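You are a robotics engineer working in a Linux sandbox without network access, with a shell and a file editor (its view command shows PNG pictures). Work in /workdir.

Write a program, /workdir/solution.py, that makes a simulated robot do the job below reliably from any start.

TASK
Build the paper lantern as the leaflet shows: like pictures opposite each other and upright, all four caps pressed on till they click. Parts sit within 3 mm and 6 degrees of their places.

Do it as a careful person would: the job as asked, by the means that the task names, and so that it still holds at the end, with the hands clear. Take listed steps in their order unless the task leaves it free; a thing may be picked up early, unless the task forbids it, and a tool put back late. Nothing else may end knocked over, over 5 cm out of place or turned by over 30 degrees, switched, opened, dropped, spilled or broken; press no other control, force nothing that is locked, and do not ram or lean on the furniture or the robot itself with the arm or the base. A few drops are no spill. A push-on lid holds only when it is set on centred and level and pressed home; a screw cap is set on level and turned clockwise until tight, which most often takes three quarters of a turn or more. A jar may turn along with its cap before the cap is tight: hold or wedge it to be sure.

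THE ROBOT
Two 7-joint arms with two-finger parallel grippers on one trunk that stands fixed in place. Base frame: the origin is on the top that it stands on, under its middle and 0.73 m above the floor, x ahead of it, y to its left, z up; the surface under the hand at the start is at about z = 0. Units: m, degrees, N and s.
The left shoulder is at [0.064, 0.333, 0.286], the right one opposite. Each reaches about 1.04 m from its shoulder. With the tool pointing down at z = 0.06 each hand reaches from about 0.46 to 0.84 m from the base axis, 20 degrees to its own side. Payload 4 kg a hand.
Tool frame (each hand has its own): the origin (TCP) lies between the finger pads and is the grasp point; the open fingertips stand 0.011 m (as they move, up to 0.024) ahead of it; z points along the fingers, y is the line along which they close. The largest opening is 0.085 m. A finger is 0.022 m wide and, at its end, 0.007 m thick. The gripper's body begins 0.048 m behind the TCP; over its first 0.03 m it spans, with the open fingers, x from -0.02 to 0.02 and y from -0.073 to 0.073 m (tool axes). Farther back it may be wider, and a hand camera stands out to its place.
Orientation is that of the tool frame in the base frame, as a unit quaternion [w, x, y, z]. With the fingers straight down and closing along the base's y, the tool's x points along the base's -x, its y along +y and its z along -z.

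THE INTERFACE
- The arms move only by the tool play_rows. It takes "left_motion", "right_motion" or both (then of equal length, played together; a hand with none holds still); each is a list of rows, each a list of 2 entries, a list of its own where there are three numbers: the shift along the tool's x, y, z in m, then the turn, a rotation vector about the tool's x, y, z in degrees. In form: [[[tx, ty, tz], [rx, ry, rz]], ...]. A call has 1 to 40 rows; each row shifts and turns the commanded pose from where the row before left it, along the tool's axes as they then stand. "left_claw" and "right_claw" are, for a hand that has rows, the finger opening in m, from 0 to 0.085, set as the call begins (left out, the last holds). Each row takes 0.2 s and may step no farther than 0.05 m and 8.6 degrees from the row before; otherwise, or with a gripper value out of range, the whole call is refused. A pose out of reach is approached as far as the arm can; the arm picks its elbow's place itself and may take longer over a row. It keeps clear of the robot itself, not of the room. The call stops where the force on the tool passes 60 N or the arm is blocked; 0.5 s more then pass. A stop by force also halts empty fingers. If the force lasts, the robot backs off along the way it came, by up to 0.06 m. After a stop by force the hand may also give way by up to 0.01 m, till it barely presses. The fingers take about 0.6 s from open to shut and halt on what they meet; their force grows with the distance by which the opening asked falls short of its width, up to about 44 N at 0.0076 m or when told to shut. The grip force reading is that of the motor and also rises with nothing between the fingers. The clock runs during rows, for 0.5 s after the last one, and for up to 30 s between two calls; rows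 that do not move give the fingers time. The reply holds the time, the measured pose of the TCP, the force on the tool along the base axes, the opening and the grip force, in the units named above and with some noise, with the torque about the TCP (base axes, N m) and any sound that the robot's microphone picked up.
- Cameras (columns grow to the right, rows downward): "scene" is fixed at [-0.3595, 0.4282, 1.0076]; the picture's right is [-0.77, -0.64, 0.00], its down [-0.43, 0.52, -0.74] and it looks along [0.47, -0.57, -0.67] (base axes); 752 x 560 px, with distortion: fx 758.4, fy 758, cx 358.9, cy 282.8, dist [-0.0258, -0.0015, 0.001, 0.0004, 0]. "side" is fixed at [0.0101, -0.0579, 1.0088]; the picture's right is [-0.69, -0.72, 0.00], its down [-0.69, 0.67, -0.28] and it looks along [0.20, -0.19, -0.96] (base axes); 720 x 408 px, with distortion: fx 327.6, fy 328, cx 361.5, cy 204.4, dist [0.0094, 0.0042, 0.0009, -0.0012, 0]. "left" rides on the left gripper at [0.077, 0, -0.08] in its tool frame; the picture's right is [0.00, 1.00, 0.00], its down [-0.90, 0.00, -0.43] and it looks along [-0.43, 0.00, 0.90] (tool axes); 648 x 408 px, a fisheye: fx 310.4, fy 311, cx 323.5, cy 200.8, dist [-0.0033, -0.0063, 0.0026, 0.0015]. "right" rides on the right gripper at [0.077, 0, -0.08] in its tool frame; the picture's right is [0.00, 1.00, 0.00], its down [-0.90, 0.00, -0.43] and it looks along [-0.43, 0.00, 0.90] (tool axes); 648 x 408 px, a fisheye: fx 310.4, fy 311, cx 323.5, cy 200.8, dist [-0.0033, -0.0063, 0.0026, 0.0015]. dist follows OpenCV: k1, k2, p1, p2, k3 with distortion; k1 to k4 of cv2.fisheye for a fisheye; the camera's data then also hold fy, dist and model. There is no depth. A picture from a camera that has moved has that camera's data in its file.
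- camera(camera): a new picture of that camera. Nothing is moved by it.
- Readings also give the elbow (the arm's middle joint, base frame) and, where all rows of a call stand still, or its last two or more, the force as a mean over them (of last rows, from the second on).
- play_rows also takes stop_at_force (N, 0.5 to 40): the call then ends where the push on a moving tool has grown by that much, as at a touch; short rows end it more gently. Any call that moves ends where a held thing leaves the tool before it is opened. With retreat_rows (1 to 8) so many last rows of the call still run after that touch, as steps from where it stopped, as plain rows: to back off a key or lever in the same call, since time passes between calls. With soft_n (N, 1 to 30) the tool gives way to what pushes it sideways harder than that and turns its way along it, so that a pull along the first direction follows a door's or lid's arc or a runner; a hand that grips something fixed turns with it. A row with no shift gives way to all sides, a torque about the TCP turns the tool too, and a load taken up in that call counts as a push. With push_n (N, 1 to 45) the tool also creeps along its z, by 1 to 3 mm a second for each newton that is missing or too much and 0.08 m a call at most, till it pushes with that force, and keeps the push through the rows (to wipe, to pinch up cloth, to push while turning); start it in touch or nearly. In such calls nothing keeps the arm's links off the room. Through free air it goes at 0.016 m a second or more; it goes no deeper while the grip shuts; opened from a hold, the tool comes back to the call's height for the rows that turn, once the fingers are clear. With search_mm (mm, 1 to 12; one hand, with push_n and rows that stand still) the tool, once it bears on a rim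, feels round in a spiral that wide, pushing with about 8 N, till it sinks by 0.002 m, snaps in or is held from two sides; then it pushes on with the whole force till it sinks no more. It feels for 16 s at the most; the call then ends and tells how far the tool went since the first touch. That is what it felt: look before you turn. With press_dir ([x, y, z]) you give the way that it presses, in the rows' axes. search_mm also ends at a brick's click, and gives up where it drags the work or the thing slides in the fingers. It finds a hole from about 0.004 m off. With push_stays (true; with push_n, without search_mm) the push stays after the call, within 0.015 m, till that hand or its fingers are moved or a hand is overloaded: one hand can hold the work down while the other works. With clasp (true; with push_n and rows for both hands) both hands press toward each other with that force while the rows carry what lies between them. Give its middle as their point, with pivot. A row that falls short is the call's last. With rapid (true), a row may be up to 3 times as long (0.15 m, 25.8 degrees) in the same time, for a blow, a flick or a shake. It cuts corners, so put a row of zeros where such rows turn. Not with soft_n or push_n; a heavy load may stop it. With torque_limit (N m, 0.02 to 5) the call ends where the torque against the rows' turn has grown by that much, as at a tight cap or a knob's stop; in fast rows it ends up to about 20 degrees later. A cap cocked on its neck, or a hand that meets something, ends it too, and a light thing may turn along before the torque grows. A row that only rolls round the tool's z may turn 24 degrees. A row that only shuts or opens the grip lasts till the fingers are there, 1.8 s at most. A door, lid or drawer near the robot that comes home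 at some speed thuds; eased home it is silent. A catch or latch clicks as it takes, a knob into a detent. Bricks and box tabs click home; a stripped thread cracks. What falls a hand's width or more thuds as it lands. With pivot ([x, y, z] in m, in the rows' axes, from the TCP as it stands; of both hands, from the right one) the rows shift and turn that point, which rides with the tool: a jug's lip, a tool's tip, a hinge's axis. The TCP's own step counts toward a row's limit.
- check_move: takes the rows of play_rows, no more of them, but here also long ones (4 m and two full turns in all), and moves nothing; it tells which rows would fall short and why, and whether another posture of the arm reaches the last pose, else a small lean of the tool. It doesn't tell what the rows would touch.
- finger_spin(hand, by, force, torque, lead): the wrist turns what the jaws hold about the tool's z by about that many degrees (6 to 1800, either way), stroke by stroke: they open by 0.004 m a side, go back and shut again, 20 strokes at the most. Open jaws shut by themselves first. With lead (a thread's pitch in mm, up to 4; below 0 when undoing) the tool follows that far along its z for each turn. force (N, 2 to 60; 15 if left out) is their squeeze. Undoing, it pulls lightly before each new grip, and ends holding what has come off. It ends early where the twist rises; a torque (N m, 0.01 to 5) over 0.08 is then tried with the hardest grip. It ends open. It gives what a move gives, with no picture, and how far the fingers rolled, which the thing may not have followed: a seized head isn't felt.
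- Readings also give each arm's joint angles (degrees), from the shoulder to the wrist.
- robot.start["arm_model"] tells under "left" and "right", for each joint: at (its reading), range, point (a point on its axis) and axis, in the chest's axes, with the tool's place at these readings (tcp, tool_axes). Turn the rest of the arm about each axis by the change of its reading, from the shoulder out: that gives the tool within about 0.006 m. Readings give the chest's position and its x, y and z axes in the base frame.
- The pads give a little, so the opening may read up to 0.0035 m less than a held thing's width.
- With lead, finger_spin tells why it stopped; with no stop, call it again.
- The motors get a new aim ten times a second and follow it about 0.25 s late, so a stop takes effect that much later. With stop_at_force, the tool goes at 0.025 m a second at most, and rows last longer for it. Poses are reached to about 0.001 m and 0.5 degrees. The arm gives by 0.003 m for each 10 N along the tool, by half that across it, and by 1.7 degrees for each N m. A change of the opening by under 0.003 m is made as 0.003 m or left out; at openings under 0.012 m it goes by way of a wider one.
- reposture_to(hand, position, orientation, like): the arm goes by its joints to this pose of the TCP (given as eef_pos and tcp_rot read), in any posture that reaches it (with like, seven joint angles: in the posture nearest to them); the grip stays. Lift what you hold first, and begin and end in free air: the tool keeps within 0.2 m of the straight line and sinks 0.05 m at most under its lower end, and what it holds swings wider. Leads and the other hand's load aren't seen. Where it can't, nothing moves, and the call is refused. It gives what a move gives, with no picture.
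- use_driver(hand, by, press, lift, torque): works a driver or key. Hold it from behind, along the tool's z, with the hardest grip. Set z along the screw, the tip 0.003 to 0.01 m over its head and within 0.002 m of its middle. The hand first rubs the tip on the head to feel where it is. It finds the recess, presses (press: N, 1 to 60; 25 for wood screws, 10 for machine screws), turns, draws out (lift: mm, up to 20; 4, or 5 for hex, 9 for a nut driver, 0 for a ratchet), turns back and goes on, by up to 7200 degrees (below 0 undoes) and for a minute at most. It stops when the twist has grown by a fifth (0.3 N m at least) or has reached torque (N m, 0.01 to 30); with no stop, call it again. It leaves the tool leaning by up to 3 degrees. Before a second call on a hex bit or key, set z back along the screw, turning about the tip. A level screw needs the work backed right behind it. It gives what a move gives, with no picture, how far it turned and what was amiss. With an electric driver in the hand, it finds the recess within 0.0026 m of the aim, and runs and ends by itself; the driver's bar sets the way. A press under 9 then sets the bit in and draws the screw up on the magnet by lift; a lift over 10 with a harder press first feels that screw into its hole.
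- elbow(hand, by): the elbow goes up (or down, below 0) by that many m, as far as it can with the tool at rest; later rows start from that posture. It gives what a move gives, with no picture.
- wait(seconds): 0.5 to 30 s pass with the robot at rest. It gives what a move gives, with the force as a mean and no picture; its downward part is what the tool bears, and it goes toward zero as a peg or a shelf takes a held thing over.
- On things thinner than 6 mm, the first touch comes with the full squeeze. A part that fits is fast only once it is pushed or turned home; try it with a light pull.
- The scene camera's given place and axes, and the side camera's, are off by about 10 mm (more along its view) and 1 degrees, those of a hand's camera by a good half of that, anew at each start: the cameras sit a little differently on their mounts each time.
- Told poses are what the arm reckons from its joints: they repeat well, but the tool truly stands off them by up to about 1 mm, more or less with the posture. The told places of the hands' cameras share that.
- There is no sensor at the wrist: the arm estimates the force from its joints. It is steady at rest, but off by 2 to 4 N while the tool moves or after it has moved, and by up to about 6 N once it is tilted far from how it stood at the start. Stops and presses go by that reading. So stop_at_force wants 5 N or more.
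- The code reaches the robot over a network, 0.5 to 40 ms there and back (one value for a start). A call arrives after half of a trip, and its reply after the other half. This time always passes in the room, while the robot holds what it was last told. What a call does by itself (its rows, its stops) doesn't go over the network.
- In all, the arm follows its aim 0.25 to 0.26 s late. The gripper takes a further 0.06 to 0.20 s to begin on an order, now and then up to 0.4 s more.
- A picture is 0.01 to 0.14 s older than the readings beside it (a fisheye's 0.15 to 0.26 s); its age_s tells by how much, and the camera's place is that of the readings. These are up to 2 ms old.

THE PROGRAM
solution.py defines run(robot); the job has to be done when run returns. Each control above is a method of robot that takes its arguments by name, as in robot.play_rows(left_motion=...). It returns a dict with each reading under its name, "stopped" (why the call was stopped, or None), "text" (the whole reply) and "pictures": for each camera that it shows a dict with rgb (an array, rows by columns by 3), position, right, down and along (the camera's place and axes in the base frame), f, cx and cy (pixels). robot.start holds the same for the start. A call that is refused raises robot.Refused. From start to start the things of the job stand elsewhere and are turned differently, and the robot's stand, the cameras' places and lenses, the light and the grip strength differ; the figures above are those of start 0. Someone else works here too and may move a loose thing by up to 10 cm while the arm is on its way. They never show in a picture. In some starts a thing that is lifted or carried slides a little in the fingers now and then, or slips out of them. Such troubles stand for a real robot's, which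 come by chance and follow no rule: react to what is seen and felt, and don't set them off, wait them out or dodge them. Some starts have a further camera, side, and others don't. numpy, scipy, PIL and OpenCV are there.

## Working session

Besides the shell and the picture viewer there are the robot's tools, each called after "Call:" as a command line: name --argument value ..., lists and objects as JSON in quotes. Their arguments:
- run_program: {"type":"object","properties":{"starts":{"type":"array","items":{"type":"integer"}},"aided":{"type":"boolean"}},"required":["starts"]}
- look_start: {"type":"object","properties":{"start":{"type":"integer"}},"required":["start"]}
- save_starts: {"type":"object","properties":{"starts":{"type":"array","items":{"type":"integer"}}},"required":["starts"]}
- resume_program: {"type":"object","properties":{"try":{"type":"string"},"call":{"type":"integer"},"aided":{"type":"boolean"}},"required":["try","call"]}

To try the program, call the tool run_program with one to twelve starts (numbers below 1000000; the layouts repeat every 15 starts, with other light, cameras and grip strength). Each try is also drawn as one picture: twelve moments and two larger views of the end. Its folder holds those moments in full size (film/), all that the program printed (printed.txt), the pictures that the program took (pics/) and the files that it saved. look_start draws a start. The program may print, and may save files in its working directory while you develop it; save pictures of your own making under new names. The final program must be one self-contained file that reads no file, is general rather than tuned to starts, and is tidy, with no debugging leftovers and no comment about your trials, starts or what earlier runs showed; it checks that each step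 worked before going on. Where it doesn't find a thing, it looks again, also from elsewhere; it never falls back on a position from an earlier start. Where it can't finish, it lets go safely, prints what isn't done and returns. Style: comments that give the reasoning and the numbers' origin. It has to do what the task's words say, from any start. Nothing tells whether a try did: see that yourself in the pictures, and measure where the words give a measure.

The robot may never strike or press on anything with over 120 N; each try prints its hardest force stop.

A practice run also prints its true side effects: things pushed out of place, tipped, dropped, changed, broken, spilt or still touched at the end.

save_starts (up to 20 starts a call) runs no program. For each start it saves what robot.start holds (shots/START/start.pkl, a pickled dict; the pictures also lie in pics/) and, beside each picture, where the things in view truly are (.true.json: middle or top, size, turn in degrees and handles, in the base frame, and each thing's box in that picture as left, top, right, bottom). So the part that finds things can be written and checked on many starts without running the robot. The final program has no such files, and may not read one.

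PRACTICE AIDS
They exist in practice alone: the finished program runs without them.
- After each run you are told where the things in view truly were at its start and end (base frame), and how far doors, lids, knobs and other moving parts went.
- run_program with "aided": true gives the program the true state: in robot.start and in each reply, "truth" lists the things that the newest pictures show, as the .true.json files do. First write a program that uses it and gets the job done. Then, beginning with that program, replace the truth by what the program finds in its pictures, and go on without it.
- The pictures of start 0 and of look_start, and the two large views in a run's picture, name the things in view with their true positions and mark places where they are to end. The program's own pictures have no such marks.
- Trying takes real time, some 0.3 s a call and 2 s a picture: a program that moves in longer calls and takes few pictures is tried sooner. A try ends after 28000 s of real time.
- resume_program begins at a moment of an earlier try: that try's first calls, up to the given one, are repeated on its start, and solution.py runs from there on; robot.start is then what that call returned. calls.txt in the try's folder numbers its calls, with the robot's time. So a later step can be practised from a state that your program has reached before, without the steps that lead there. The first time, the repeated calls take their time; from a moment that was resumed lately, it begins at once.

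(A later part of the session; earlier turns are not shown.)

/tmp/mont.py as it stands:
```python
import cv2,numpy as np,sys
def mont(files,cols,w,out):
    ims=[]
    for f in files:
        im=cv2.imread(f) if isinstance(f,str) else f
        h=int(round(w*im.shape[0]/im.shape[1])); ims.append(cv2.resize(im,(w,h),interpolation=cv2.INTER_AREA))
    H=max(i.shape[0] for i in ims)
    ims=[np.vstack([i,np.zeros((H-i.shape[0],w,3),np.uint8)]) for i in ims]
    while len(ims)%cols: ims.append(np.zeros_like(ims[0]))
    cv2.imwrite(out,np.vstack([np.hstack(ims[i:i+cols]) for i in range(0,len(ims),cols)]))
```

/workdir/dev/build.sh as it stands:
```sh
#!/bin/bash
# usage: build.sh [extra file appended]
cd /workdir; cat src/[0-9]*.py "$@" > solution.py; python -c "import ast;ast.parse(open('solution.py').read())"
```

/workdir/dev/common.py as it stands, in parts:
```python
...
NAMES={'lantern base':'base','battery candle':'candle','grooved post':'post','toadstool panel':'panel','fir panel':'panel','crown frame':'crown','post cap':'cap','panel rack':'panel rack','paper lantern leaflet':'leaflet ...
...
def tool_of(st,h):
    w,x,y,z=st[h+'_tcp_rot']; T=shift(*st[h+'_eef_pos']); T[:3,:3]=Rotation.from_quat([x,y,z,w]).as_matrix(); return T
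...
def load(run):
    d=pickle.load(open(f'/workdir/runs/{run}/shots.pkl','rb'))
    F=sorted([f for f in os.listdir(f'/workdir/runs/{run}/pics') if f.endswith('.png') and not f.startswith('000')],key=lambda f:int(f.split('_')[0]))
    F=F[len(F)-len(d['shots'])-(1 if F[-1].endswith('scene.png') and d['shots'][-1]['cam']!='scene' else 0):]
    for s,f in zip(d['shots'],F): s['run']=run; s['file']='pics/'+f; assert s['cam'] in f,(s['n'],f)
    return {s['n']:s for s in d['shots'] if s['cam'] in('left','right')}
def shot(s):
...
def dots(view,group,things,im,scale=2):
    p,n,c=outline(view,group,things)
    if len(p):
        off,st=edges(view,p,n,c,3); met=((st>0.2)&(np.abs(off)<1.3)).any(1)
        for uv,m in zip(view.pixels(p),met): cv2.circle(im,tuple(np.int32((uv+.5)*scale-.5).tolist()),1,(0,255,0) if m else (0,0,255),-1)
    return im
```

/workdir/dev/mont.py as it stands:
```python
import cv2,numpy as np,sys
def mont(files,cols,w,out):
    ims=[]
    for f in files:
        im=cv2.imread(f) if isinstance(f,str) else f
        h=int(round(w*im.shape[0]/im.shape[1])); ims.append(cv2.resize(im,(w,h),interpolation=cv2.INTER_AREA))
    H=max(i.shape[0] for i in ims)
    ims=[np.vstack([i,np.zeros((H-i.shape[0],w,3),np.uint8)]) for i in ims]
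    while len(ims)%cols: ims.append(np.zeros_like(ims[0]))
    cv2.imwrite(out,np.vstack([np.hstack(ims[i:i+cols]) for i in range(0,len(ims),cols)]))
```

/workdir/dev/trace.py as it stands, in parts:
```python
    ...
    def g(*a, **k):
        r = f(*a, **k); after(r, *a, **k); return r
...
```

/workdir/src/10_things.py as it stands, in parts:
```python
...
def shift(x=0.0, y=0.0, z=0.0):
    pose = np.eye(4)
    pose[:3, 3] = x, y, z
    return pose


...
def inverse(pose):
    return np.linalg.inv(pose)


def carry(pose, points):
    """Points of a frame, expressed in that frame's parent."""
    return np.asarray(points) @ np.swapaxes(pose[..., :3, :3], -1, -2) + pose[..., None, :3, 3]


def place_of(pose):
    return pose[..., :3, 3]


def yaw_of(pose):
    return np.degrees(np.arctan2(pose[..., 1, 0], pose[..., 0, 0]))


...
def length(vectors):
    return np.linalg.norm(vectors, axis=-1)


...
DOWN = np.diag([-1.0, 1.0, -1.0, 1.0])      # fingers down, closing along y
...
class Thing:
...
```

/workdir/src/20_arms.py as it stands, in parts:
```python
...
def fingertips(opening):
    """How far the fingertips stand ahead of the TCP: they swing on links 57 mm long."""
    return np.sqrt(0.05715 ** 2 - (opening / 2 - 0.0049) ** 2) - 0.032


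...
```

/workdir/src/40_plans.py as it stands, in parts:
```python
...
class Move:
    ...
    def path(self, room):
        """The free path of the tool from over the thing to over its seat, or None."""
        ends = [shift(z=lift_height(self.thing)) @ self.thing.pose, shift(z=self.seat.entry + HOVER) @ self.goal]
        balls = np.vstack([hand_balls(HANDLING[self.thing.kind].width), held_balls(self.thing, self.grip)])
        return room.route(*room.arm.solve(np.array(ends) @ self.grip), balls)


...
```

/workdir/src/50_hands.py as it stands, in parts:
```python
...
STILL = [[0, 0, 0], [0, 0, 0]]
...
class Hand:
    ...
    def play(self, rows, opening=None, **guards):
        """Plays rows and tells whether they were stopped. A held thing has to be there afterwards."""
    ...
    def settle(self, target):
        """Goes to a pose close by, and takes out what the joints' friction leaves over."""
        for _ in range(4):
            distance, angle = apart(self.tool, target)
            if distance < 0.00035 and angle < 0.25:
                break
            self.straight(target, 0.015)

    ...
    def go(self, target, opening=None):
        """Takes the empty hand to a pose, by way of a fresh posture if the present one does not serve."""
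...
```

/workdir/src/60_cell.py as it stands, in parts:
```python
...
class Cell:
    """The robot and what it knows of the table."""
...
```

```bash
cd /workdir && ls runs/017_start15 runs/017_start17; tail -3 runs/017_start15/printed.txt | cut -c1-200; wc -l runs/017_start{15,17,20,21}/calls.txt; dmesg 2>/dev/null | tail -5; cat /sys/fs/cgroup/memory.events 2>/dev/null; grep -v '^ *$' runs/017_start23/printed.txt | sed -n '/MOVE.*panel/,$p' | grep -v END | cut -c1-160 | tail -78
```

```text
runs/017_start15:
pics
printed.txt
solution.py

runs/017_start17:
pics
printed.txt
solution.py
  mount left [-1.057 -2.855 -2.919] [ 0.334  0.491 -0.13 ]
  mount right [-3.296  2.844 -1.947] [-0.154 -0.16  -0.048]
0 total
    [380] look_at_held panel(1) 0.96/52 by [0.3 0.1 0.9] [ 0.1  0.3 -0. ] err [-0.9  0.   7.8] -0.2 t1 toadstool
    [380] look_at_held base(7) 0.85/346 by [ 0.3 -0.1  0. ] [0.  0.  0.1] err [-0.2 -0.9  0.1] -0.1 t0 
  [385] t=602.3 play_rows stopped in row 29 (left hand): the force on the tool changed [] [0.1502, -0.1224, 0.1494] F [-1.0, 0.1, 0.5] 0.0051 25.1
    [388] look_at_held panel(1) 0.96/53 by [-0.2 -0.1 -0. ] [-0.   0.   0.3] err [-2.  -0.9  6.4] 0.0 t0 toadstool
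    [388] look_at_held base(7) 0.88/348 by [-0.2  0.1  0. ] [ 0.  0. -0.] err [-0.5 -0.8  0.1] -0.1 t0 
  [393] t=617.6 play_rows stopped in row 29 (left hand): the force on the tool changed [] [0.151, -0.1203, 0.1492] F [0.1, 0.8, 0.9] 0.0051 24.6
    [396] look_at_held panel(1) 0.93/54 by [-0.1 -0.1 -0.3] [-0.   0.3  0.3] err [-2.4 -0.6  6.8] 0.3 t0 toadstool
    [396] look_at_held base(7) 0.86/345 by [-0.1 -0.2  0. ] [0. 0. 0.] err [-0.6 -0.9  0.1] -0.1 t0 
  [401] t=632.9 play_rows stopped in row 29 (left hand): the force on the tool changed [] [0.147, -0.1236, 0.148] F [-0.4, 1.9, 0.4] 0.0051 24.8
    [404] look_at_held panel(1) 0.43/53 by [-0.1  0.1 -0.2] [ 0.2  0.1 -0.2] err [-30.2  -2.9 -21.6] -0.3 t66 toadstool
    [404] look_at_held base(7) 0.93/357 by [1.2 1.5 0. ] [ 0.   0.  -0.7] err [-0.4 -0.4  0.1] 0.2 t0 
    [413] let_go base(8) 0.72/544 by [ 0.2 -0.3  0. ] [ 0.   0.  -0.1] err [-0.2 -0.7  0.1] 0.1 t0 
    [413] let_go panel(1) 1.00/38 by [0. 0. 0.] [0. 0. 0.] err [-23.3  -1.9 -13. ] 0.1 t55 toadstool
MOVE [413] t=652 left panel [0.22  0.018 0.006] cost 35 lean 15/15 cpu 0.8
    [420] fetch panel rack(3) 0.77/381 by [ 1.3 -0.3 -0. ] [ 0.   0.  -0.1] err [-0.6 -0.3 -0. ] -0.3 t0 
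    [420] fetch panel(1) 0.87/135 by [ 0.  0. -0.] [-0. -0. -0.] err [ 0.9 -0.2 -0. ] -0.4 t2 fir
    [432] look_at_held panel(1) 0.90/60 by [-1.1  0.2  4.9] [-0.2  0.6 -0.2] err [-0.1 -2.   5.3] 0.3 t1 fir
    [436] look_at_held panel(1) 0.95/56 by [-1.2 -0.   4.1] [0.1 0.2 0.1] err [ 1.1 -3.6  8.6] 0.1 t1 fir
    [436] look_at_held base(8) 0.70/303 by [-0.1  0.3  0. ] [0.  0.  0.3] err [-0.3 -0.4  0.1] 0.3 t0 
  [441] t=699.2 play_rows stopped in row 29 (left hand): the force on the tool changed [] [0.0976, -0.1827, 0.143] F [-0.4, -2.0, 0.8] 0.0051 24.8
    [445] let_go base(9) 0.49/491 by [-0.4 -0.3  0. ] [ 0.   0.  -0.2] err [ 0.3 -0.6  0.1] 0.1 t0 
    [445] let_go panel(1) 0.66/68 by [-0.  0.  0.] [0. 0. 0.] err [  1.5 -22.8 -20. ] 0.1 t64 fir
MOVE [445] t=703 left panel [0.266 0.006 0.006] cost 3 lean 1/0 cpu 0.4
    [449] fetch panel rack(2) 0.68/358 by [ 0.8 -0.2  0. ] [ 0.   0.  -0.1] err [-0.8  0.5 -0. ] -0.4 t0 
    [449] fetch panel(1) 0.76/132 by [ 0.6  0.2 -0. ] [-0.1 -0.  -0.2] err [1.5 0.1 0. ] -0.9 t1 fir
    [463] look_at_held panel(1) 0.86/71 by [-0.8 -0.1  2.4] [-0.1  0.3  0.3] err [-0.8  0.1  2.4] 0.4 t1 fir
    [467] look_at_held panel(1) 0.97/35 by [-0.8  0.   2.2] [-0.2  0.3 -0.1] err [-0.5 -1.4  4.5] 0.2 t1 fir
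    [467] look_at_held base(9) 0.63/376 by [-0.   0.4 -0. ] [0.  0.  0.2] err [ 0.3 -0.2  0.1] 0.2 t0 
  [472] t=742.9 play_rows stopped in row 29 (left hand): the force on the tool changed [] [0.2126, -0.1718, 0.1503] F [-2.7, 2.0, 0.4] 0.0051 24.6
    [476] let_go base(10) 0.64/529 by [-0.4  0.4  0. ] [0.  0.  0.2] err [-0.2  0.1  0.1] 0.4 t0 
    [476] let_go panel(1) 0.95/44 by [0. 0. 0.] [0. 0. 0.] err [-0.3 -2.4 -0. ] 0.4 t0 fir
MOVE [476] t=747 right crown [ 0.166 -0.622 -0.   ] cost 11 lean 0/0 cpu 1.1
    [483] fetch crown(1) 0.95/483 by [0.2 0.5 0. ] [ 0.  0. -0.] err [ 0.3 -0.4  0.1] -0.3 t0 
    [497] look_at_held crown(1) 0.85/486 by [-0.  -0.5  0.3] [-0.1 -0.1 -0.2] err [ 0.4 -0.   0.4] -0.4 t0 
    [501] look_at_held crown(1) 0.81/432 by [-0.1  0.3 -0.2] [-0.  -0.  -0.2] err [0.6 0.2 0.2] 0.3 t1 
    [501] look_at_held base(10) 0.39/98 by [ 0.9 -0.5  0. ] [ 0.   0.  -0.1] err [ 0.7 -0.4  0.1] 0.3 t0 
    [510] let_go base(11) 0.75/477 by [-0.   1.4 -0. ] [0.  0.  0.1] err [0.7 1.1 0.1] 0.4 t0 
    [510] let_go crown(1) 0.90/353 by [0. 0. 0.] [ 0.  0. -0.] err [-0.3  0.1  0.1] 0.4 t1 
MOVE [510] t=799 right cap [-0.015 -0.251 -0.   ] cost 78 lean 30/30 cpu 1.4
    [517] fetch cap(1) 0.80/35 by [0.9 0.4 0. ] [ 0.   0.  -0.4] err [0.7 0.  0. ] 0.1 t0 
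    [531] look_at_held cap(1) 0.71/7 by [-0.1  0.  -0.5] [0.  0.1 0. ] err [ 0.  -0.4 -1. ] 0.1 t1 
    [535] look_at_held cap(1) 0.75/16 by [-0.2  0.   0.2] [0.  0.1 0. ] err [-1.  -0.  -0.4] 0.3 t1 
    [535] look_at_held base(11) 0.69/375 by [ 0.6 -0.3  0. ] [ 0.   0.  -0.4] err [1.3 0.8 0.1] -0.1 t0 
  [540] t=845.8 play_rows stopped in row 5 (right hand): the force on the tool changed [] [0.1024, -0.2329, 0.1988] F [-4.1, -0.7, 1.7] 0.0215 26.8
    [544] let_go base(12) 0.65/402 by [-1.5  0.5  0. ] [ 0.   0.  -0.2] err [-0.2  1.3  0.1] -0.2 t0 
    [544] let_go cap(1) 0.00/9 by [0. 0. 0.] [0. 0. 0.] err [-1.2  0.6 -2. ] -0.2 t0 
PRESS False -0.0217 [-3.9, 0.8, 44.9] 0.04000000000000001
MOVE [559] t=871 left cap [ 0.156 -0.394  0.   ] cost 30 lean 15/15 cpu 2.6
    [566] fetch cap(1) 0.80/50 by [-0.5 -0.   0. ] [ 0.   0.  -0.2] err [-0.3 -0.7  0. ] -0.3 t0 
    [580] look_at_held cap(1) 0.69/29 by [ 0.5 -0.1 -0. ] [-0.1 -0.2  0. ] err [-0.4 -0.7 -0.4] -0.3 t0 
    [584] look_at_held cap(1) 0.83/18 by [-1.  -0.1  1.1] [-0.1  0.3  0. ] err [ 0.1 -0.   0.5] -0.1 t0 
    [584] look_at_held base(12) 0.12/493 by [ 2.3 -1.6  0. ] [ 0.   0.  -0.4] err [ 2.1 -0.3  0.1] -0.6 t0 
    [593] let_go base(13) 0.21/543 by [-0.3 -3.  -0. ] [ 0.   0.  -0.1] err [ 1.8 -3.3  0.1] -0.7 t0 
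    [593] let_go cap(1) 0.14/14 by [-0.  0.  0.] [0. 0. 0.] err [-0.5 -2.7  2. ] 0.3 t2 
PRESS False -0.0362 [-2.2, 0.3, 0.0] 0.04000000000000001
MOVE [610] t=957 right cap [0.096 0.044 0.   ] cost 6 lean 0/0 cpu 0.7
    [617] fetch cap(1) 0.80/51 by [ 0.  -1.2  0. ] [0.  0.  0.2] err [-0.5 -0.2  0. ] -0.1 t0 
    [631] look_at_held cap(1) 1.00/14 by [0.  0.  0.1] [ 0. -0.  0.] err [-0.7  0.  -0.9] -0.1 t0 
    [635] look_at_held cap(1) 0.43/7 by [ 0.2 -0.   0.9] [ 0. -0.  0.] err [-0.6  0.3  0.1] 0.1 t0 
    [635] look_at_held base(13) 0.54/404 by [0.1 2.5 0. ] [ 0.   0.  -0.8] err [ 1.9 -0.7  0.1] -1.5 t0 
  [640] t=1003.4 play_rows stopped in row 5 (right hand): the force on the tool changed [] [0.213, -0.1175, 0.1943] F [-2.1, -0.3, 3.0] 0.0218 26.7
    [644] let_go base(14) 0.60/455 by [ 0.2 -0.   0. ] [0. 0. 0.] err [ 2.1 -0.7  0.1] -1.5 t0 
    [644] let_go cap(1) 0.00/0 by [0. 0. 0.] [0. 0. 0.] err [-0.5 -0.3  1. ] -0.5 t1 
  [655] t=1023.1 play_rows  ['heard: thud'] [0.213, -0.1159, 0.2106] F [-2.7, 11.7, 39.5] 0.0 17.1
PRESS False -0.0053 [-2.7, 11.7, 39.5] 0.028
  [656] t=1024.7 play_rows  ['heard: thud, thud'] [0.2095, -0.1256, 0.251] F [-1.2, 0.0, -1.6] 0.0 22.1
MOVE [656] t=1025 left cap [ 0.221 -0.34  -0.   ] cost 0 lean 0/0 cpu 0.4
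  [658] t=1027.3 play_rows  ['heard: thud'] [0.266, -0.0508, 0.4497] F [-2.8, -2.1, -0.1] 0.0 21.6
    [663] fetch cap(1) 0.81/48 by [-0.1 -0.2  0. ] [ 0.  0. -0.] err [-0.  0.  0.] -0.2 t0 
    [677] look_at_held cap(1) 1.00/30 by [-0.5  0.1  2. ] [0.1 0.2 0. ] err [0.7 0.6 1.9] -0.2 t0 
    [681] look_at_held cap(1) 1.00/5 by [ 0.2 -0.   0.4] [-0. -0.  0.] err [ 0.6 -0.2  2.1] 0.4 t0 
    [681] look_at_held base(14) 0.26/499 by [-1.7  0.2  0. ] [0.  0.  1.2] err [0.3 0.5 0.1] -0.3 t0 
  [686] t=1069.2 play_rows stopped in row 5 (left hand): the force on the tool changed  [] [0.217, -0.2332, 0.1968] F [-1.1, 0.6, 0.3] 0.0218 26.6
    [690] let_go base(15) 0.28/485 by [ 0.3  0.1 -0. ] [0.  0.  0.3] err [0.7 0.6 0.1] 0.0 t0 
    [690] let_go cap(1) 0.00/0 by [0. 0. 0.] [0. 0. 0.] err [ 0.6  0.8 -2. ] 0.0 t0 
  [698] t=1084.9 play_rows  ['heard: snap'] [0.2181, -0.2333, 0.2149] F [-0.1, 1.5, 20.3] 0.0 16.9
PRESS True -0.001 [-0.4, 0.1, 25.6] 0.024
real time 1840 s, cpu 159 swc: runs/017_start15/calls.txt: No such file or directory
wc: runs/017_start17/calls.txt: No such file or directory
wc: runs/017_start20/calls.txt: No such file or directory
wc: runs/017_start21/calls.txt: No such file or directory
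```

View /workdir/runs/017_start23/film.png

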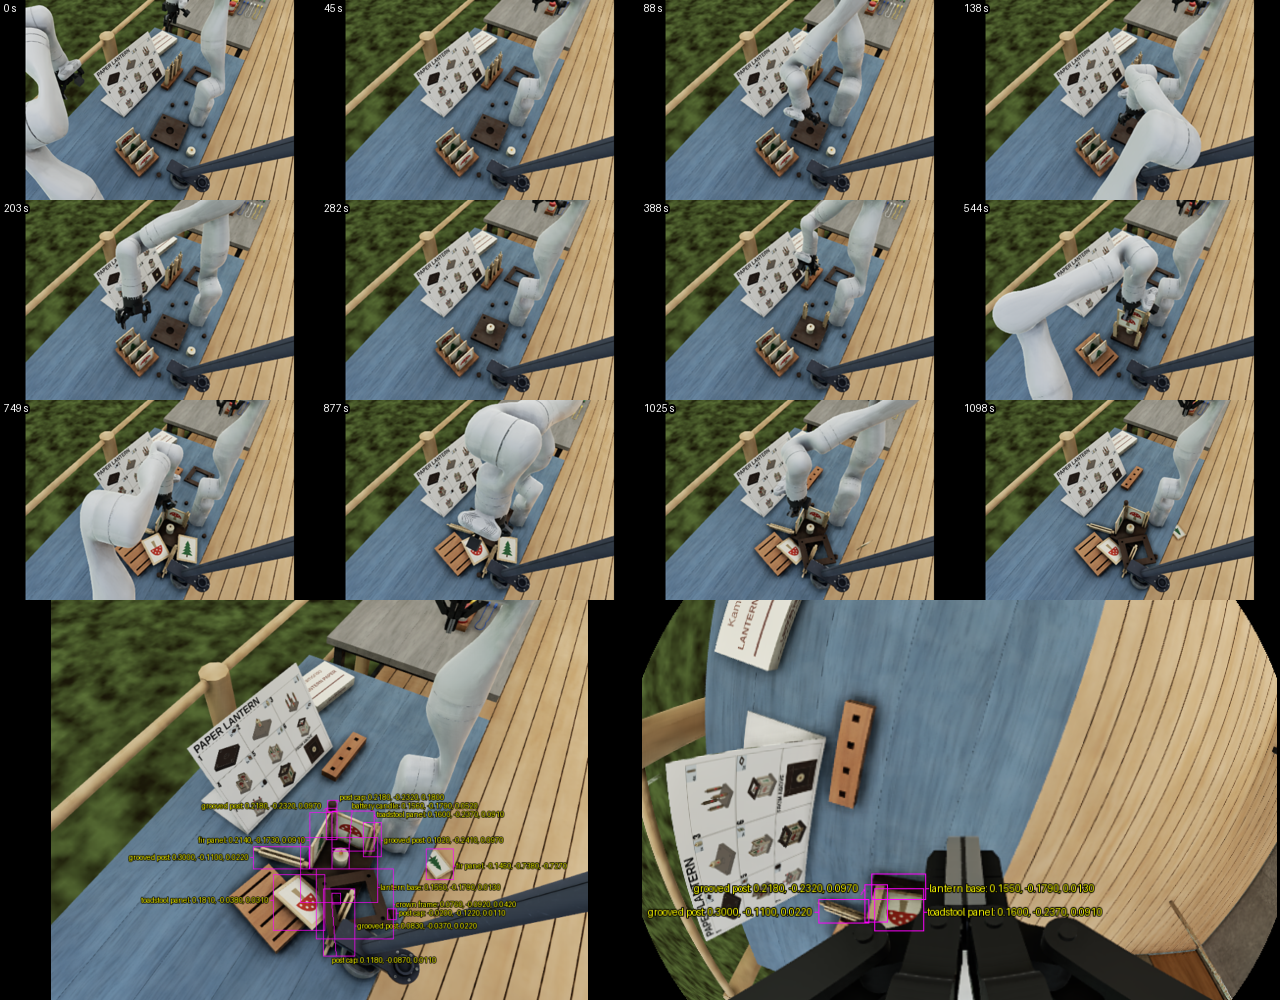

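```bash
cd /workdir && cat > dev/slides.py <<'E'
import sys; sys.path.insert(0,'/workdir/dev')
from common import *
for d in [d for a in sys.argv[1:] for d in sorted(glob.glob('/workdir/runs/%s*'%a))]:
    if not os.path.exists(d+'/shots.pkl'): continue
    S=pickle.load(open(d+'/shots.pkl','rb'))['shots']; out=[]; last=None
    for s in S:
        if s['cam'] not in('left','right'): continue
        i=s['held'][s['cam']=='right']
        if i is None: last=None; continue
        t=Thing(*s['things'][i][:2]); L=[x for x in s['truth'] if NAMES.get(x['name'])==t.kind]
        if not L: continue
        x=min(L,key=lambda x:length(np.array(x['centre'])-t.middle)); tool=tool_of(s['state'],s['cam'])
        loc=carry(inverse(tool),[x['centre']])[0]
        if last is None: last=carry(inverse(tool),[t.middle])[0]; out.append('\n  %d %s'%(s['n'],t.kind))
        out.append('%s t%d'%(((loc-last)*1e3).round().astype(int),x['tilt']))
    big=[o for o in ' '.join(out).split('\n') if any(abs(int(v))>2 for g in __import__('re').findall(r'\[(.*?)\]',o) for v in g.split()) or any(int(v)>2 for v in __import__('re').findall(r' t(\d+)',o))]
    print(d.split('/')[-1],*big,sep='\n')
E
OPENBLAS_NUM_THREADS=1 python dev/slides.py 015 017; grep -v '^ *$' runs/017_start19/printed.txt | grep -v END | tail -8 | cut -c1-220;  grep -v '^ *$' runs/017_start16/printed.txt | grep -v END | tail -7 | cut -c1-220; grep -h "PRESS\|snap" runs/017_start2[479]/printed.txt | cut -c1-150
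```

```text
015_start11
015_start3
017_start16
017_start19
017_start22
017_start23
  354 panel [1 1 0] t1 [0 2 0] t0 [1 2 0] t0 [2 2 0] t0 [ 2  1 -1] t1 [ 1  2 -2] t0 [ 2  1 -1] t0 [-27   1 -28] t66 
017_start24
017_start25
017_start27
017_start29
    [311] let_go base(6) 0.81/420 by [-0.2 -0.1  0. ] [0.  0.  0.2] err [ 0.1 -1.   0.1] -0.3 t0 
    [311] let_go post(1) 0.92/84 by [-0.  0.  0.] [0. 0. 0.] err [-0.2 -1.  -0.5] -0.3 t0 
MOVE [311] t=496 left panel [0.098 0.025 0.006] cost 10 lean 1/0 cpu 0.8
    [318] fetch panel rack(5) 0.81/524 by [ 0.6 -0.1  0. ] [ 0.  0. -0.] err [ 0.2 -1.  -0. ] 0.0 t0 
    [318] fetch panel(1) 0.52/129 by [0.6 0.1 0. ] [-0.   0.  -0.1] err [ 1.3  0.2 -0. ] -0.1 t2 toadstool
Going on after: the panel slipped out of the left hand
Not finished: lost
real time 1409 s, cpu 108 s
    [259] let_go post(1) 0.89/82 by [0. 0. 0.] [ 0.  0. -0.] err [-0.2 -0.1 -0.5] -0.4 t0 
MOVE [259] t=424 right post [ 0.331 -0.324  0.01 ] cost 7 lean 0/0 cpu 0.2
    [263] fetch post rack(2) 0.64/230 by [-0.8 -3.9  0. ] [0. 0. 0.] 
    [263] fetch post(1) 0.33/80 by [-0.2 -0.2  0. ] [-0.  -0.2  0.1] err [-0.6 -3.1 -0.5] 0.2 t0 
Going on after: the post is not where it was
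Not finished: lost
real time 1345 s, cpu 108 s
  [500] t=750.2 play_rows  ['heard: snap'] [0.4718, -0.1276, 0.2145] F [-1.3, 1.0, 17.1] 0.0 32.5
PRESS True -0.0015 [-1.0, 0.8, 26.9] 0.028
  [546] t=812.6 play_rows  ['heard: snap'] [0.5536, 0.0146, 0.2148] F [-1.3, 1.5, 18.4] 0.0 32.8
PRESS True -0.0013 [-2.0, 1.4, 22.9] 0.024
  [585] t=861.3 play_rows  ['heard: snap'] [0.442, -0.0151, 0.2163] F [-1.8, 1.0, 3.8] 0.0 33.1
PRESS True -0.0 [-1.4, 0.9, 26.4] 0.024
  [634] t=940.3 play_rows  ['heard: snap'] [0.5824, -0.096, 0.2148] F [0.7, -0.9, 19.7] 0.0 32.6
PRESS True -0.0013 [0.9, -0.7, 29.8] 0.028
  [478] t=741.0 play_rows  ['heard: snap'] [0.4478, -0.3207, 0.2163] F [-1.1, 2.9, 16.4] 0.0 24.7
PRESS True -0.0008 [-1.1, 3.0, 26.8] 0.036000000000000004
  [524] t=803.3 play_rows  ['heard: snap'] [0.2844, -0.2986, 0.2163] F [0.1, 0.5, 15.8] 0.0 24.6
PRESS True -0.0013 [0.7, 1.5, 24.5] 0.028
  [566] t=864.6 play_rows  ['heard: snap'] [0.3519, -0.3914, 0.2145] F [0.9, -1.0, 21.4] 0.0 25.1
PRESS True -0.0016 [0.9, -0.8, 30.4] 0.02
  [596] t=911.5 play_rows  ['heard: snap'] [0.3796, -0.2265, 0.2] F [-0.1, 0.5, -0.5] 0.0364 0.1
PRESS False -0.0 [-2.2, 3.7, 39.7] 0.04000000000000001
  [500] t=783.6 play_rows  ['heard: snap'] [0.556, 0.0361, 0.2167] F [-0.3, -1.8, 15.4] 0.0 31.2
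PRESS True -0.001 [-0.7, -1.4, 25.7] 0.024
  [547] t=850.6 play_rows  ['heard: snap'] [0.5366, -0.0727, 0.2151] F [-0.6, 1.4, 13.9] 0.0 30.8
PRESS True -0.0012 [-1.4, -0.4, 25.9] 0.024
  [593] t=914.2 play_rows  ['heard: snap'] [0.4408, 0.0605, 0.2167] F [-1.3, -2.7, 19.4] 0.0 30.8
PRESS True -0.0008 [-1.7, -2.5, 26.4] 0.02
  [639] t=985.7 play_rows  ['heard: snap'] [0.4217, -0.0503, 0.2149] F [-2.1, 0.3, 17.6] 0.0 31.0
PRESS True -0.0011 [-1.4, -0.6, 23.9] 0.02
```

```bash
cd /workdir && cat > /tmp/exp.py <<'E'
def run(robot):
    cell = Cell(robot)
    T = robot.camera(camera='scene')['truth']
    caps = [x['centre'] for x in T if x['name'] == 'post cap']
    def show(tag, c):
        r = cell.readings
        near = lambda n: min([x for x in r['truth'] if x['name'] == n], key=lambda x: length(np.array(x['centre'][:2]) - c[:2]))['centre'][2]
        print(tag, r['left_eef_pos'][2], r['left_contact_force'], [l for l in r['text'].split('\n') if l.startswith('heard')], 'cap', near('post cap'), 'post', near('grooved post'), 'crown', near('crown frame'))
    hand = cell.hands[0]
    for c in caps:
        top = shift(c[0], c[1], 0.173 + fingertips(0.022)) @ DOWN
        hand.go(shift(z=0.05) @ top, 0.04); hand.settle(top); hand.play([STILL] * 4, 0)
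        print('CAP', c)
        for d in (-0.002, -0.003, 0.003, 0.002):
            hand.play([[[0, 0, d], [0, 0, 0]], STILL, STILL]); show(' step', c)
        hand.play([STILL] * 3, 0.04); hand.play([[[0, 0, -0.025], [0, 0, 0]]] * 2); show(' up', c)
    print(' ' * 3000)
E
dev/build.sh /tmp/exp.py
cat > /tmp/v2.py <<'E'
import sys; sys.path.insert(0,'/workdir/dev')
from common import *
ims=[]
for a in sys.argv[1:]:
    run,n=a.split(':'); v,T=shot(load(run)[int(n)]); im=cv2.resize(v.rgb,None,fx=1.5,fy=1.5,interpolation=cv2.INTER_CUBIC)[:,:,::-1].copy()
    if T: im=dots(v,T,T,im,1.5)
    cv2.putText(im,a,(5,25),0,0.8,(0,255,255),2); ims.append(im)
while len(ims)%2: ims.append(ims[0]*0)
cv2.imwrite('/tmp/v.png',np.vstack([np.hstack(ims[i:i+2]) for i in range(0,len(ims),2)]))
E
OPENBLAS_NUM_THREADS=1 python /tmp/v2.py 017_start16:263 017_start19:318; grep -v '^ *$' runs/017_start22/printed.txt | grep -v END | cut -c1-200 | tail; tail -12 runs/017_start25/calls.txt | cut -c1-200;  grep -v '^ *$' runs/017_start25/printed.txt | grep -v END | cut -c1-200 | tail -4
```

```text
  mount left [ -1.71    8.691 -19.04 ] [-0.724 -1.698  0.887]
  mount right [  5.978   9.948 -15.36 ] [-1.074  0.018 -0.7  ]
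Not finished: not found: crown, candle, cap
real time 1293 s, cpu 127 s
60 98.6 s reposture_to
61 98.6 s check_move
62 101.0 s play_rows
63 101.7 s play_rows
64 101.8 s camera
65 102.0 s check_move
66 105.1 s play_rows
67 105.8 s play_rows
68 105.9 s camera
69 107.5 s check_move
70 109.0 s play_rows
71 109.1 s camera
  REFUSED reposture_to it found no way there; nothing moved
Not finished: reposture_to was refused: it found no way there; nothing moved
real time 120 s, cpu 18 s
```

Call:
resume_program --try "015_start3" --call 581 --aided true

```text
start 3: the program ran to its end; ended at 794 s after 55 calls; force stops 0; side effects: none; picture: runs/018_start3/film.png
truly, at the start (base frame, m): lantern base middle [0.468, 0.016, 0.013], turned 157.0 degrees; battery candle middle [0.621, -0.165, 0.036], turned -122.0 degrees; grooved post middle [0.37, 0.16, 0.095], turned 90.0 degrees; grooved post middle [0.37, 0.21, 0.095], turned -180.0 degrees; grooved post middle [0.37, 0.26, 0.095], turned 90.0 degrees; grooved post middle [0.37, 0.31, 0.095], turned 0.0 degrees; toadstool panel middle [0.506, -0.322, 0.071], turned 57.0 degrees; fir panel middle [0.468, -0.297, 0.071], turned 57.0 degrees; toadstool panel middle [0.393, -0.249, 0.071], turned 57.0 degrees; fir panel middle [0.431, -0.273, 0.071], turned 57.0 degrees; crown frame middle [0.51, 0.35, 0.006], turned 96.0 degrees; post cap middle [0.639, 0.172, 0.011], turned 50.0 degrees; post cap middle [0.618, -0.009, 0.011], turned 107.0 degrees; post cap middle [0.409, -0.129, 0.011], turned -164.0 degrees; post cap middle [0.636, 0.055, 0.011], turned 165.0 degrees; panel rack middle [0.451, -0.286, 0.014], turned 57.0 degrees
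truly, at the end (base frame, m): lantern base middle [0.468, 0.016, 0.013], turned 157.0 degrees; battery candle middle [0.467, 0.017, 0.052], turned -87.0 degrees; grooved post middle [0.544, 0.046, 0.097], turned 155.0 degrees; grooved post middle [0.437, 0.092, 0.097], turned -114.0 degrees; grooved post middle [0.498, -0.061, 0.097], turned 65.0 degrees; grooved post middle [0.391, -0.015, 0.097], turned -23.0 degrees; toadstool panel middle [0.52, -0.007, 0.091], turned 67.0 degrees; fir panel middle [0.445, -0.037, 0.091], turned 157.0 degrees; toadstool panel middle [0.414, 0.039, 0.091], turned 67.0 degrees; fir panel middle [0.49, 0.069, 0.091], turned 156.0 degrees; crown frame middle [0.468, 0.015, 0.163], turned 66.0 degrees; post cap middle [0.437, 0.092, 0.182], turned 26.0 degrees; post cap middle [0.498, -0.06, 0.182], turned 117.0 degrees; post cap middle [0.391, -0.015, 0.18], turned -157.0 degrees; post cap middle [0.544, 0.046, 0.182], turned 172.0 degrees; post rack middle [0.37, 0.235, 0.012], turned 90.0 degrees
```

```bash
cd /workdir && cut -c1-150 $(ls -d runs/*_start3 | tail -1)/printed.txt | grep -v '^ *$'
```

```text
CAP [0.437, 0.092, 0.182]
 step 0.1997 [1.1, 1.0, 0.0] [] cap 0.184 post 0.097 crown 0.163
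 step 0.2027 [1.3, 0.6, 0.3] [] cap 0.187 post 0.097 crown 0.163
 step 0.2001 [1.2, 0.8, 1.6] [] cap 0.184 post 0.097 crown 0.163
 step 0.1975 [1.1, 0.7, 1.5] [] cap 0.182 post 0.097 crown 0.163
 up 0.2481 [0.7, 1.4, 0.7] [] cap 0.182 post 0.097 crown 0.163
CAP [0.498, -0.06, 0.182]
 step 0.1997 [0.4, -0.7, 0.1] [] cap 0.183 post 0.098 crown 0.164
 step 0.2025 [0.2, -1.2, -1.2] [] cap 0.186 post 0.101 crown 0.166
 step 0.1996 [1.0, -1.5, -0.2] [] cap 0.183 post 0.098 crown 0.164
 step 0.1979 [1.2, -1.5, 0.0] [] cap 0.182 post 0.097 crown 0.163
 up 0.2485 [2.0, -1.3, 0.2] [] cap 0.182 post 0.097 crown 0.163
CAP [0.391, -0.015, 0.18]
 step 0.1994 [1.1, -0.8, -0.3] [] cap 0.182 post 0.098 crown 0.164
 step 0.2024 [0.8, -0.1, -0.6] [] cap 0.185 post 0.101 crown 0.166
 step 0.1993 [0.8, -0.5, 0.7] [] cap 0.182 post 0.098 crown 0.164
 step 0.1978 [0.7, -0.2, 3.4] [] cap 0.18 post 0.097 crown 0.163
 up 0.2476 [1.5, -1.1, 1.8] [] cap 0.18 post 0.097 crown 0.163
CAP [0.544, 0.046, 0.182]
 step 0.2003 [0.6, 0.4, 0.5] [] cap 0.184 post 0.097 crown 0.163
 step 0.2029 [0.7, 0.2, 0.7] [] cap 0.187 post 0.097 crown 0.163
 step 0.1999 [0.7, 0.3, 0.9] [] cap 0.184 post 0.097 crown 0.163
 step 0.1979 [1.0, 0.2, 1.2] [] cap 0.182 post 0.097 crown 0.163
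 up 0.2479 [1.7, 0.9, 0.8] [] cap 0.182 post 0.097 crown 0.163
```

View /tmp/v.png

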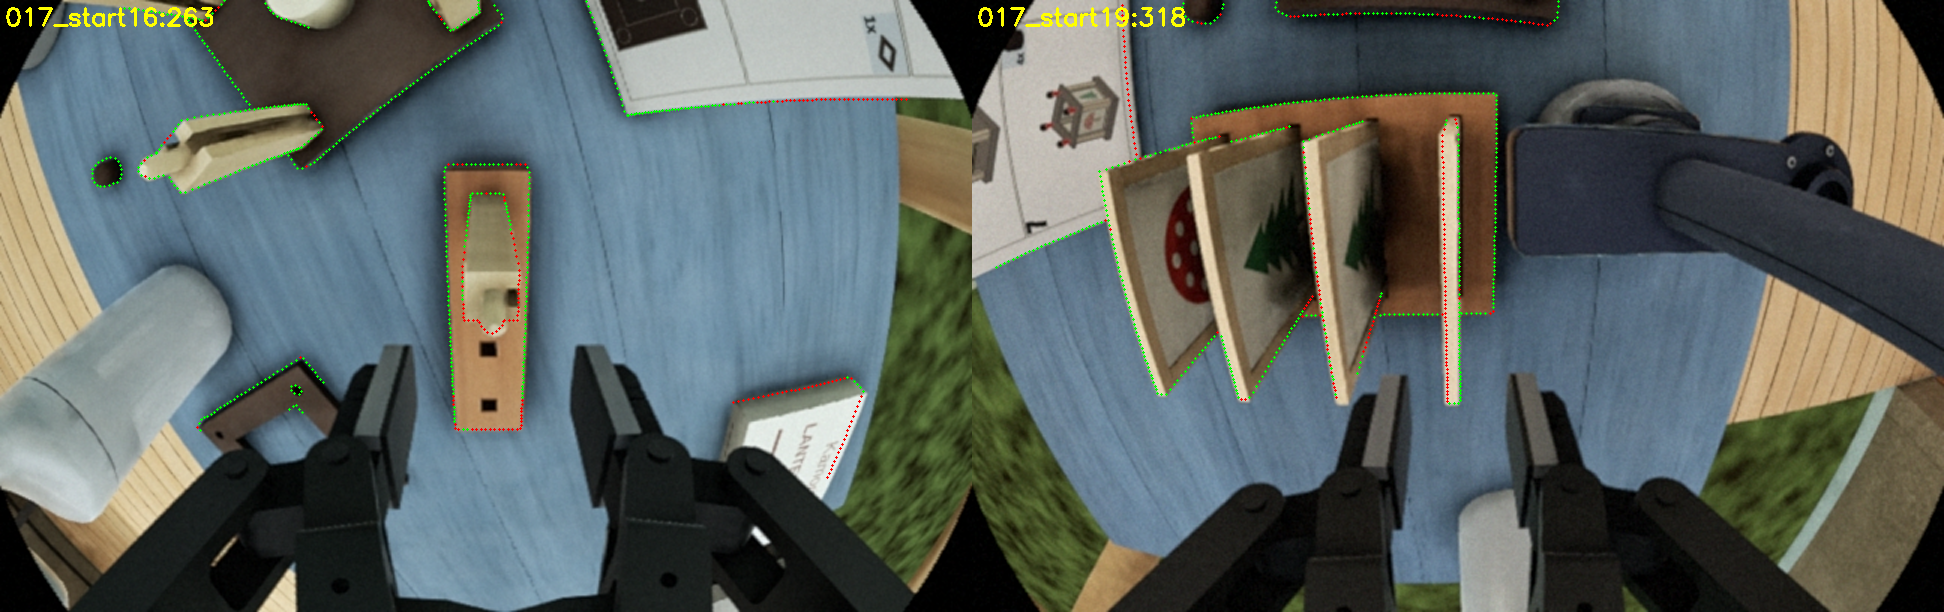

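```bash
cd /workdir && OPENBLAS_NUM_THREADS=1 python - <<'E'
import sys; sys.path.insert(0,'dev')
from common import *
d=pickle.load(open('runs/017_start19/shots.pkl','rb')); s=d['shots'][-1]; print({k:v for k,v in s['state'].items() if k.startswith('left')})
print([(x['name'],x['size']) for x in d['truth'] if 'panel' in x['name']][:1])
d=pickle.load(open('runs/017_start25/shots.pkl','rb')); s=d['shots'][-1]; print({k:v for k,v in s['state'].items() if 'joint' in k or 'eef' in k})
S=load('017_start22'); ims=[]
for n,s in list(S.items())[:20]:
    v,T=shot(s); ims.append(cv2.resize(v.rgb[:,:,::-1],None,fx=0.6,fy=0.6,interpolation=cv2.INTER_AREA))
cv2.imwrite('/tmp/v.png',np.vstack([np.hstack(ims[i:i+5]) for i in range(0,20,5)]))
for k,p,_,_ in list(S.values())[-1]['things']: print(k,place_of(p),yaw_of(p).round())
E
tail -14 runs/017_start19/calls.txt | tr '\n' ';'
```

```text
{'left_eef_pos': [0.0997, 0.0403, 0.2047], 'left_tcp_rot': [-0.004, -0.695, 0.719, 0.004], 'left_contact_force': [0.9, 0.5, -0.8], 'left_mean force': [1.02, 0.47, -0.88], 'left_torque': [0.1, 0.11, -0.01], 'left_opening': 0.0273, 'left_grasp_force': 0.1, 'left_joint angles': [25.6, 15.3, -66.2, 120.0, 16.4, 54.8, -8.6], 'left_elbow': [0.159, 0.2931, 0.693], "left joints allow a turn about the tool's z of": [250.0, -180.0]}
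[('toadstool panel', [0.104, 0.005, 0.13])]
{'left_eef_pos': [0.1493, 0.6646, 0.4501], 'left_joint angles': [-74.1, 4.9, 1.5, 75.0, -0.3, 100.0, 0.6], 'right_eef_pos': [0.2198, -0.1041, 0.2952], 'right_joint angles': [54.2, -2.9, -0.4, 111.7, 0.2, 71.2, 35.5], "right joints allow a turn about the tool's z of": [210.0, -140.0]}
leaflet [ 0.516 -0.025  0.   ] -90.0
panel rack [0.274 0.319 0.   ] 88.0
panel [0.341 0.317 0.006] 88.0
panel [0.297 0.318 0.006] 88.0
panel [0.252 0.32  0.006] 88.0
panel [0.207 0.322 0.006] 88.0
post rack [ 0.261 -0.185 -0.   ] 72.0
post [ 0.239 -0.257  0.01 ] 72.0
post [ 0.254 -0.209  0.01 ] 72.0
post [ 0.269 -0.162  0.01 ] 72.0
post [ 0.284 -0.114  0.01 ] 72.0
base [ 0.062 -0.174 -0.   ] 79.0
paper box [ 0.563 -0.495 -0.   ] 78.0
cap [ 0.127 -0.207  0.   ] 0.0
cap [ 0.122 -0.232  0.   ] -0.0
316 513.7 s play_rows;317 514.8 s play_rows;318 515.1 s camera;319 516.0 s check_move;320 517.0 s play_rows;321 520.2 s play_rows;322 521.3 s play_rows;323 522.3 s play_rows;324 523.3 s play_rows;325 524.3 s play_rows;326 526.3 s play_rows;327 527.7 s play_rows;328 530.5 s wait;329 530.8 s camera;
```

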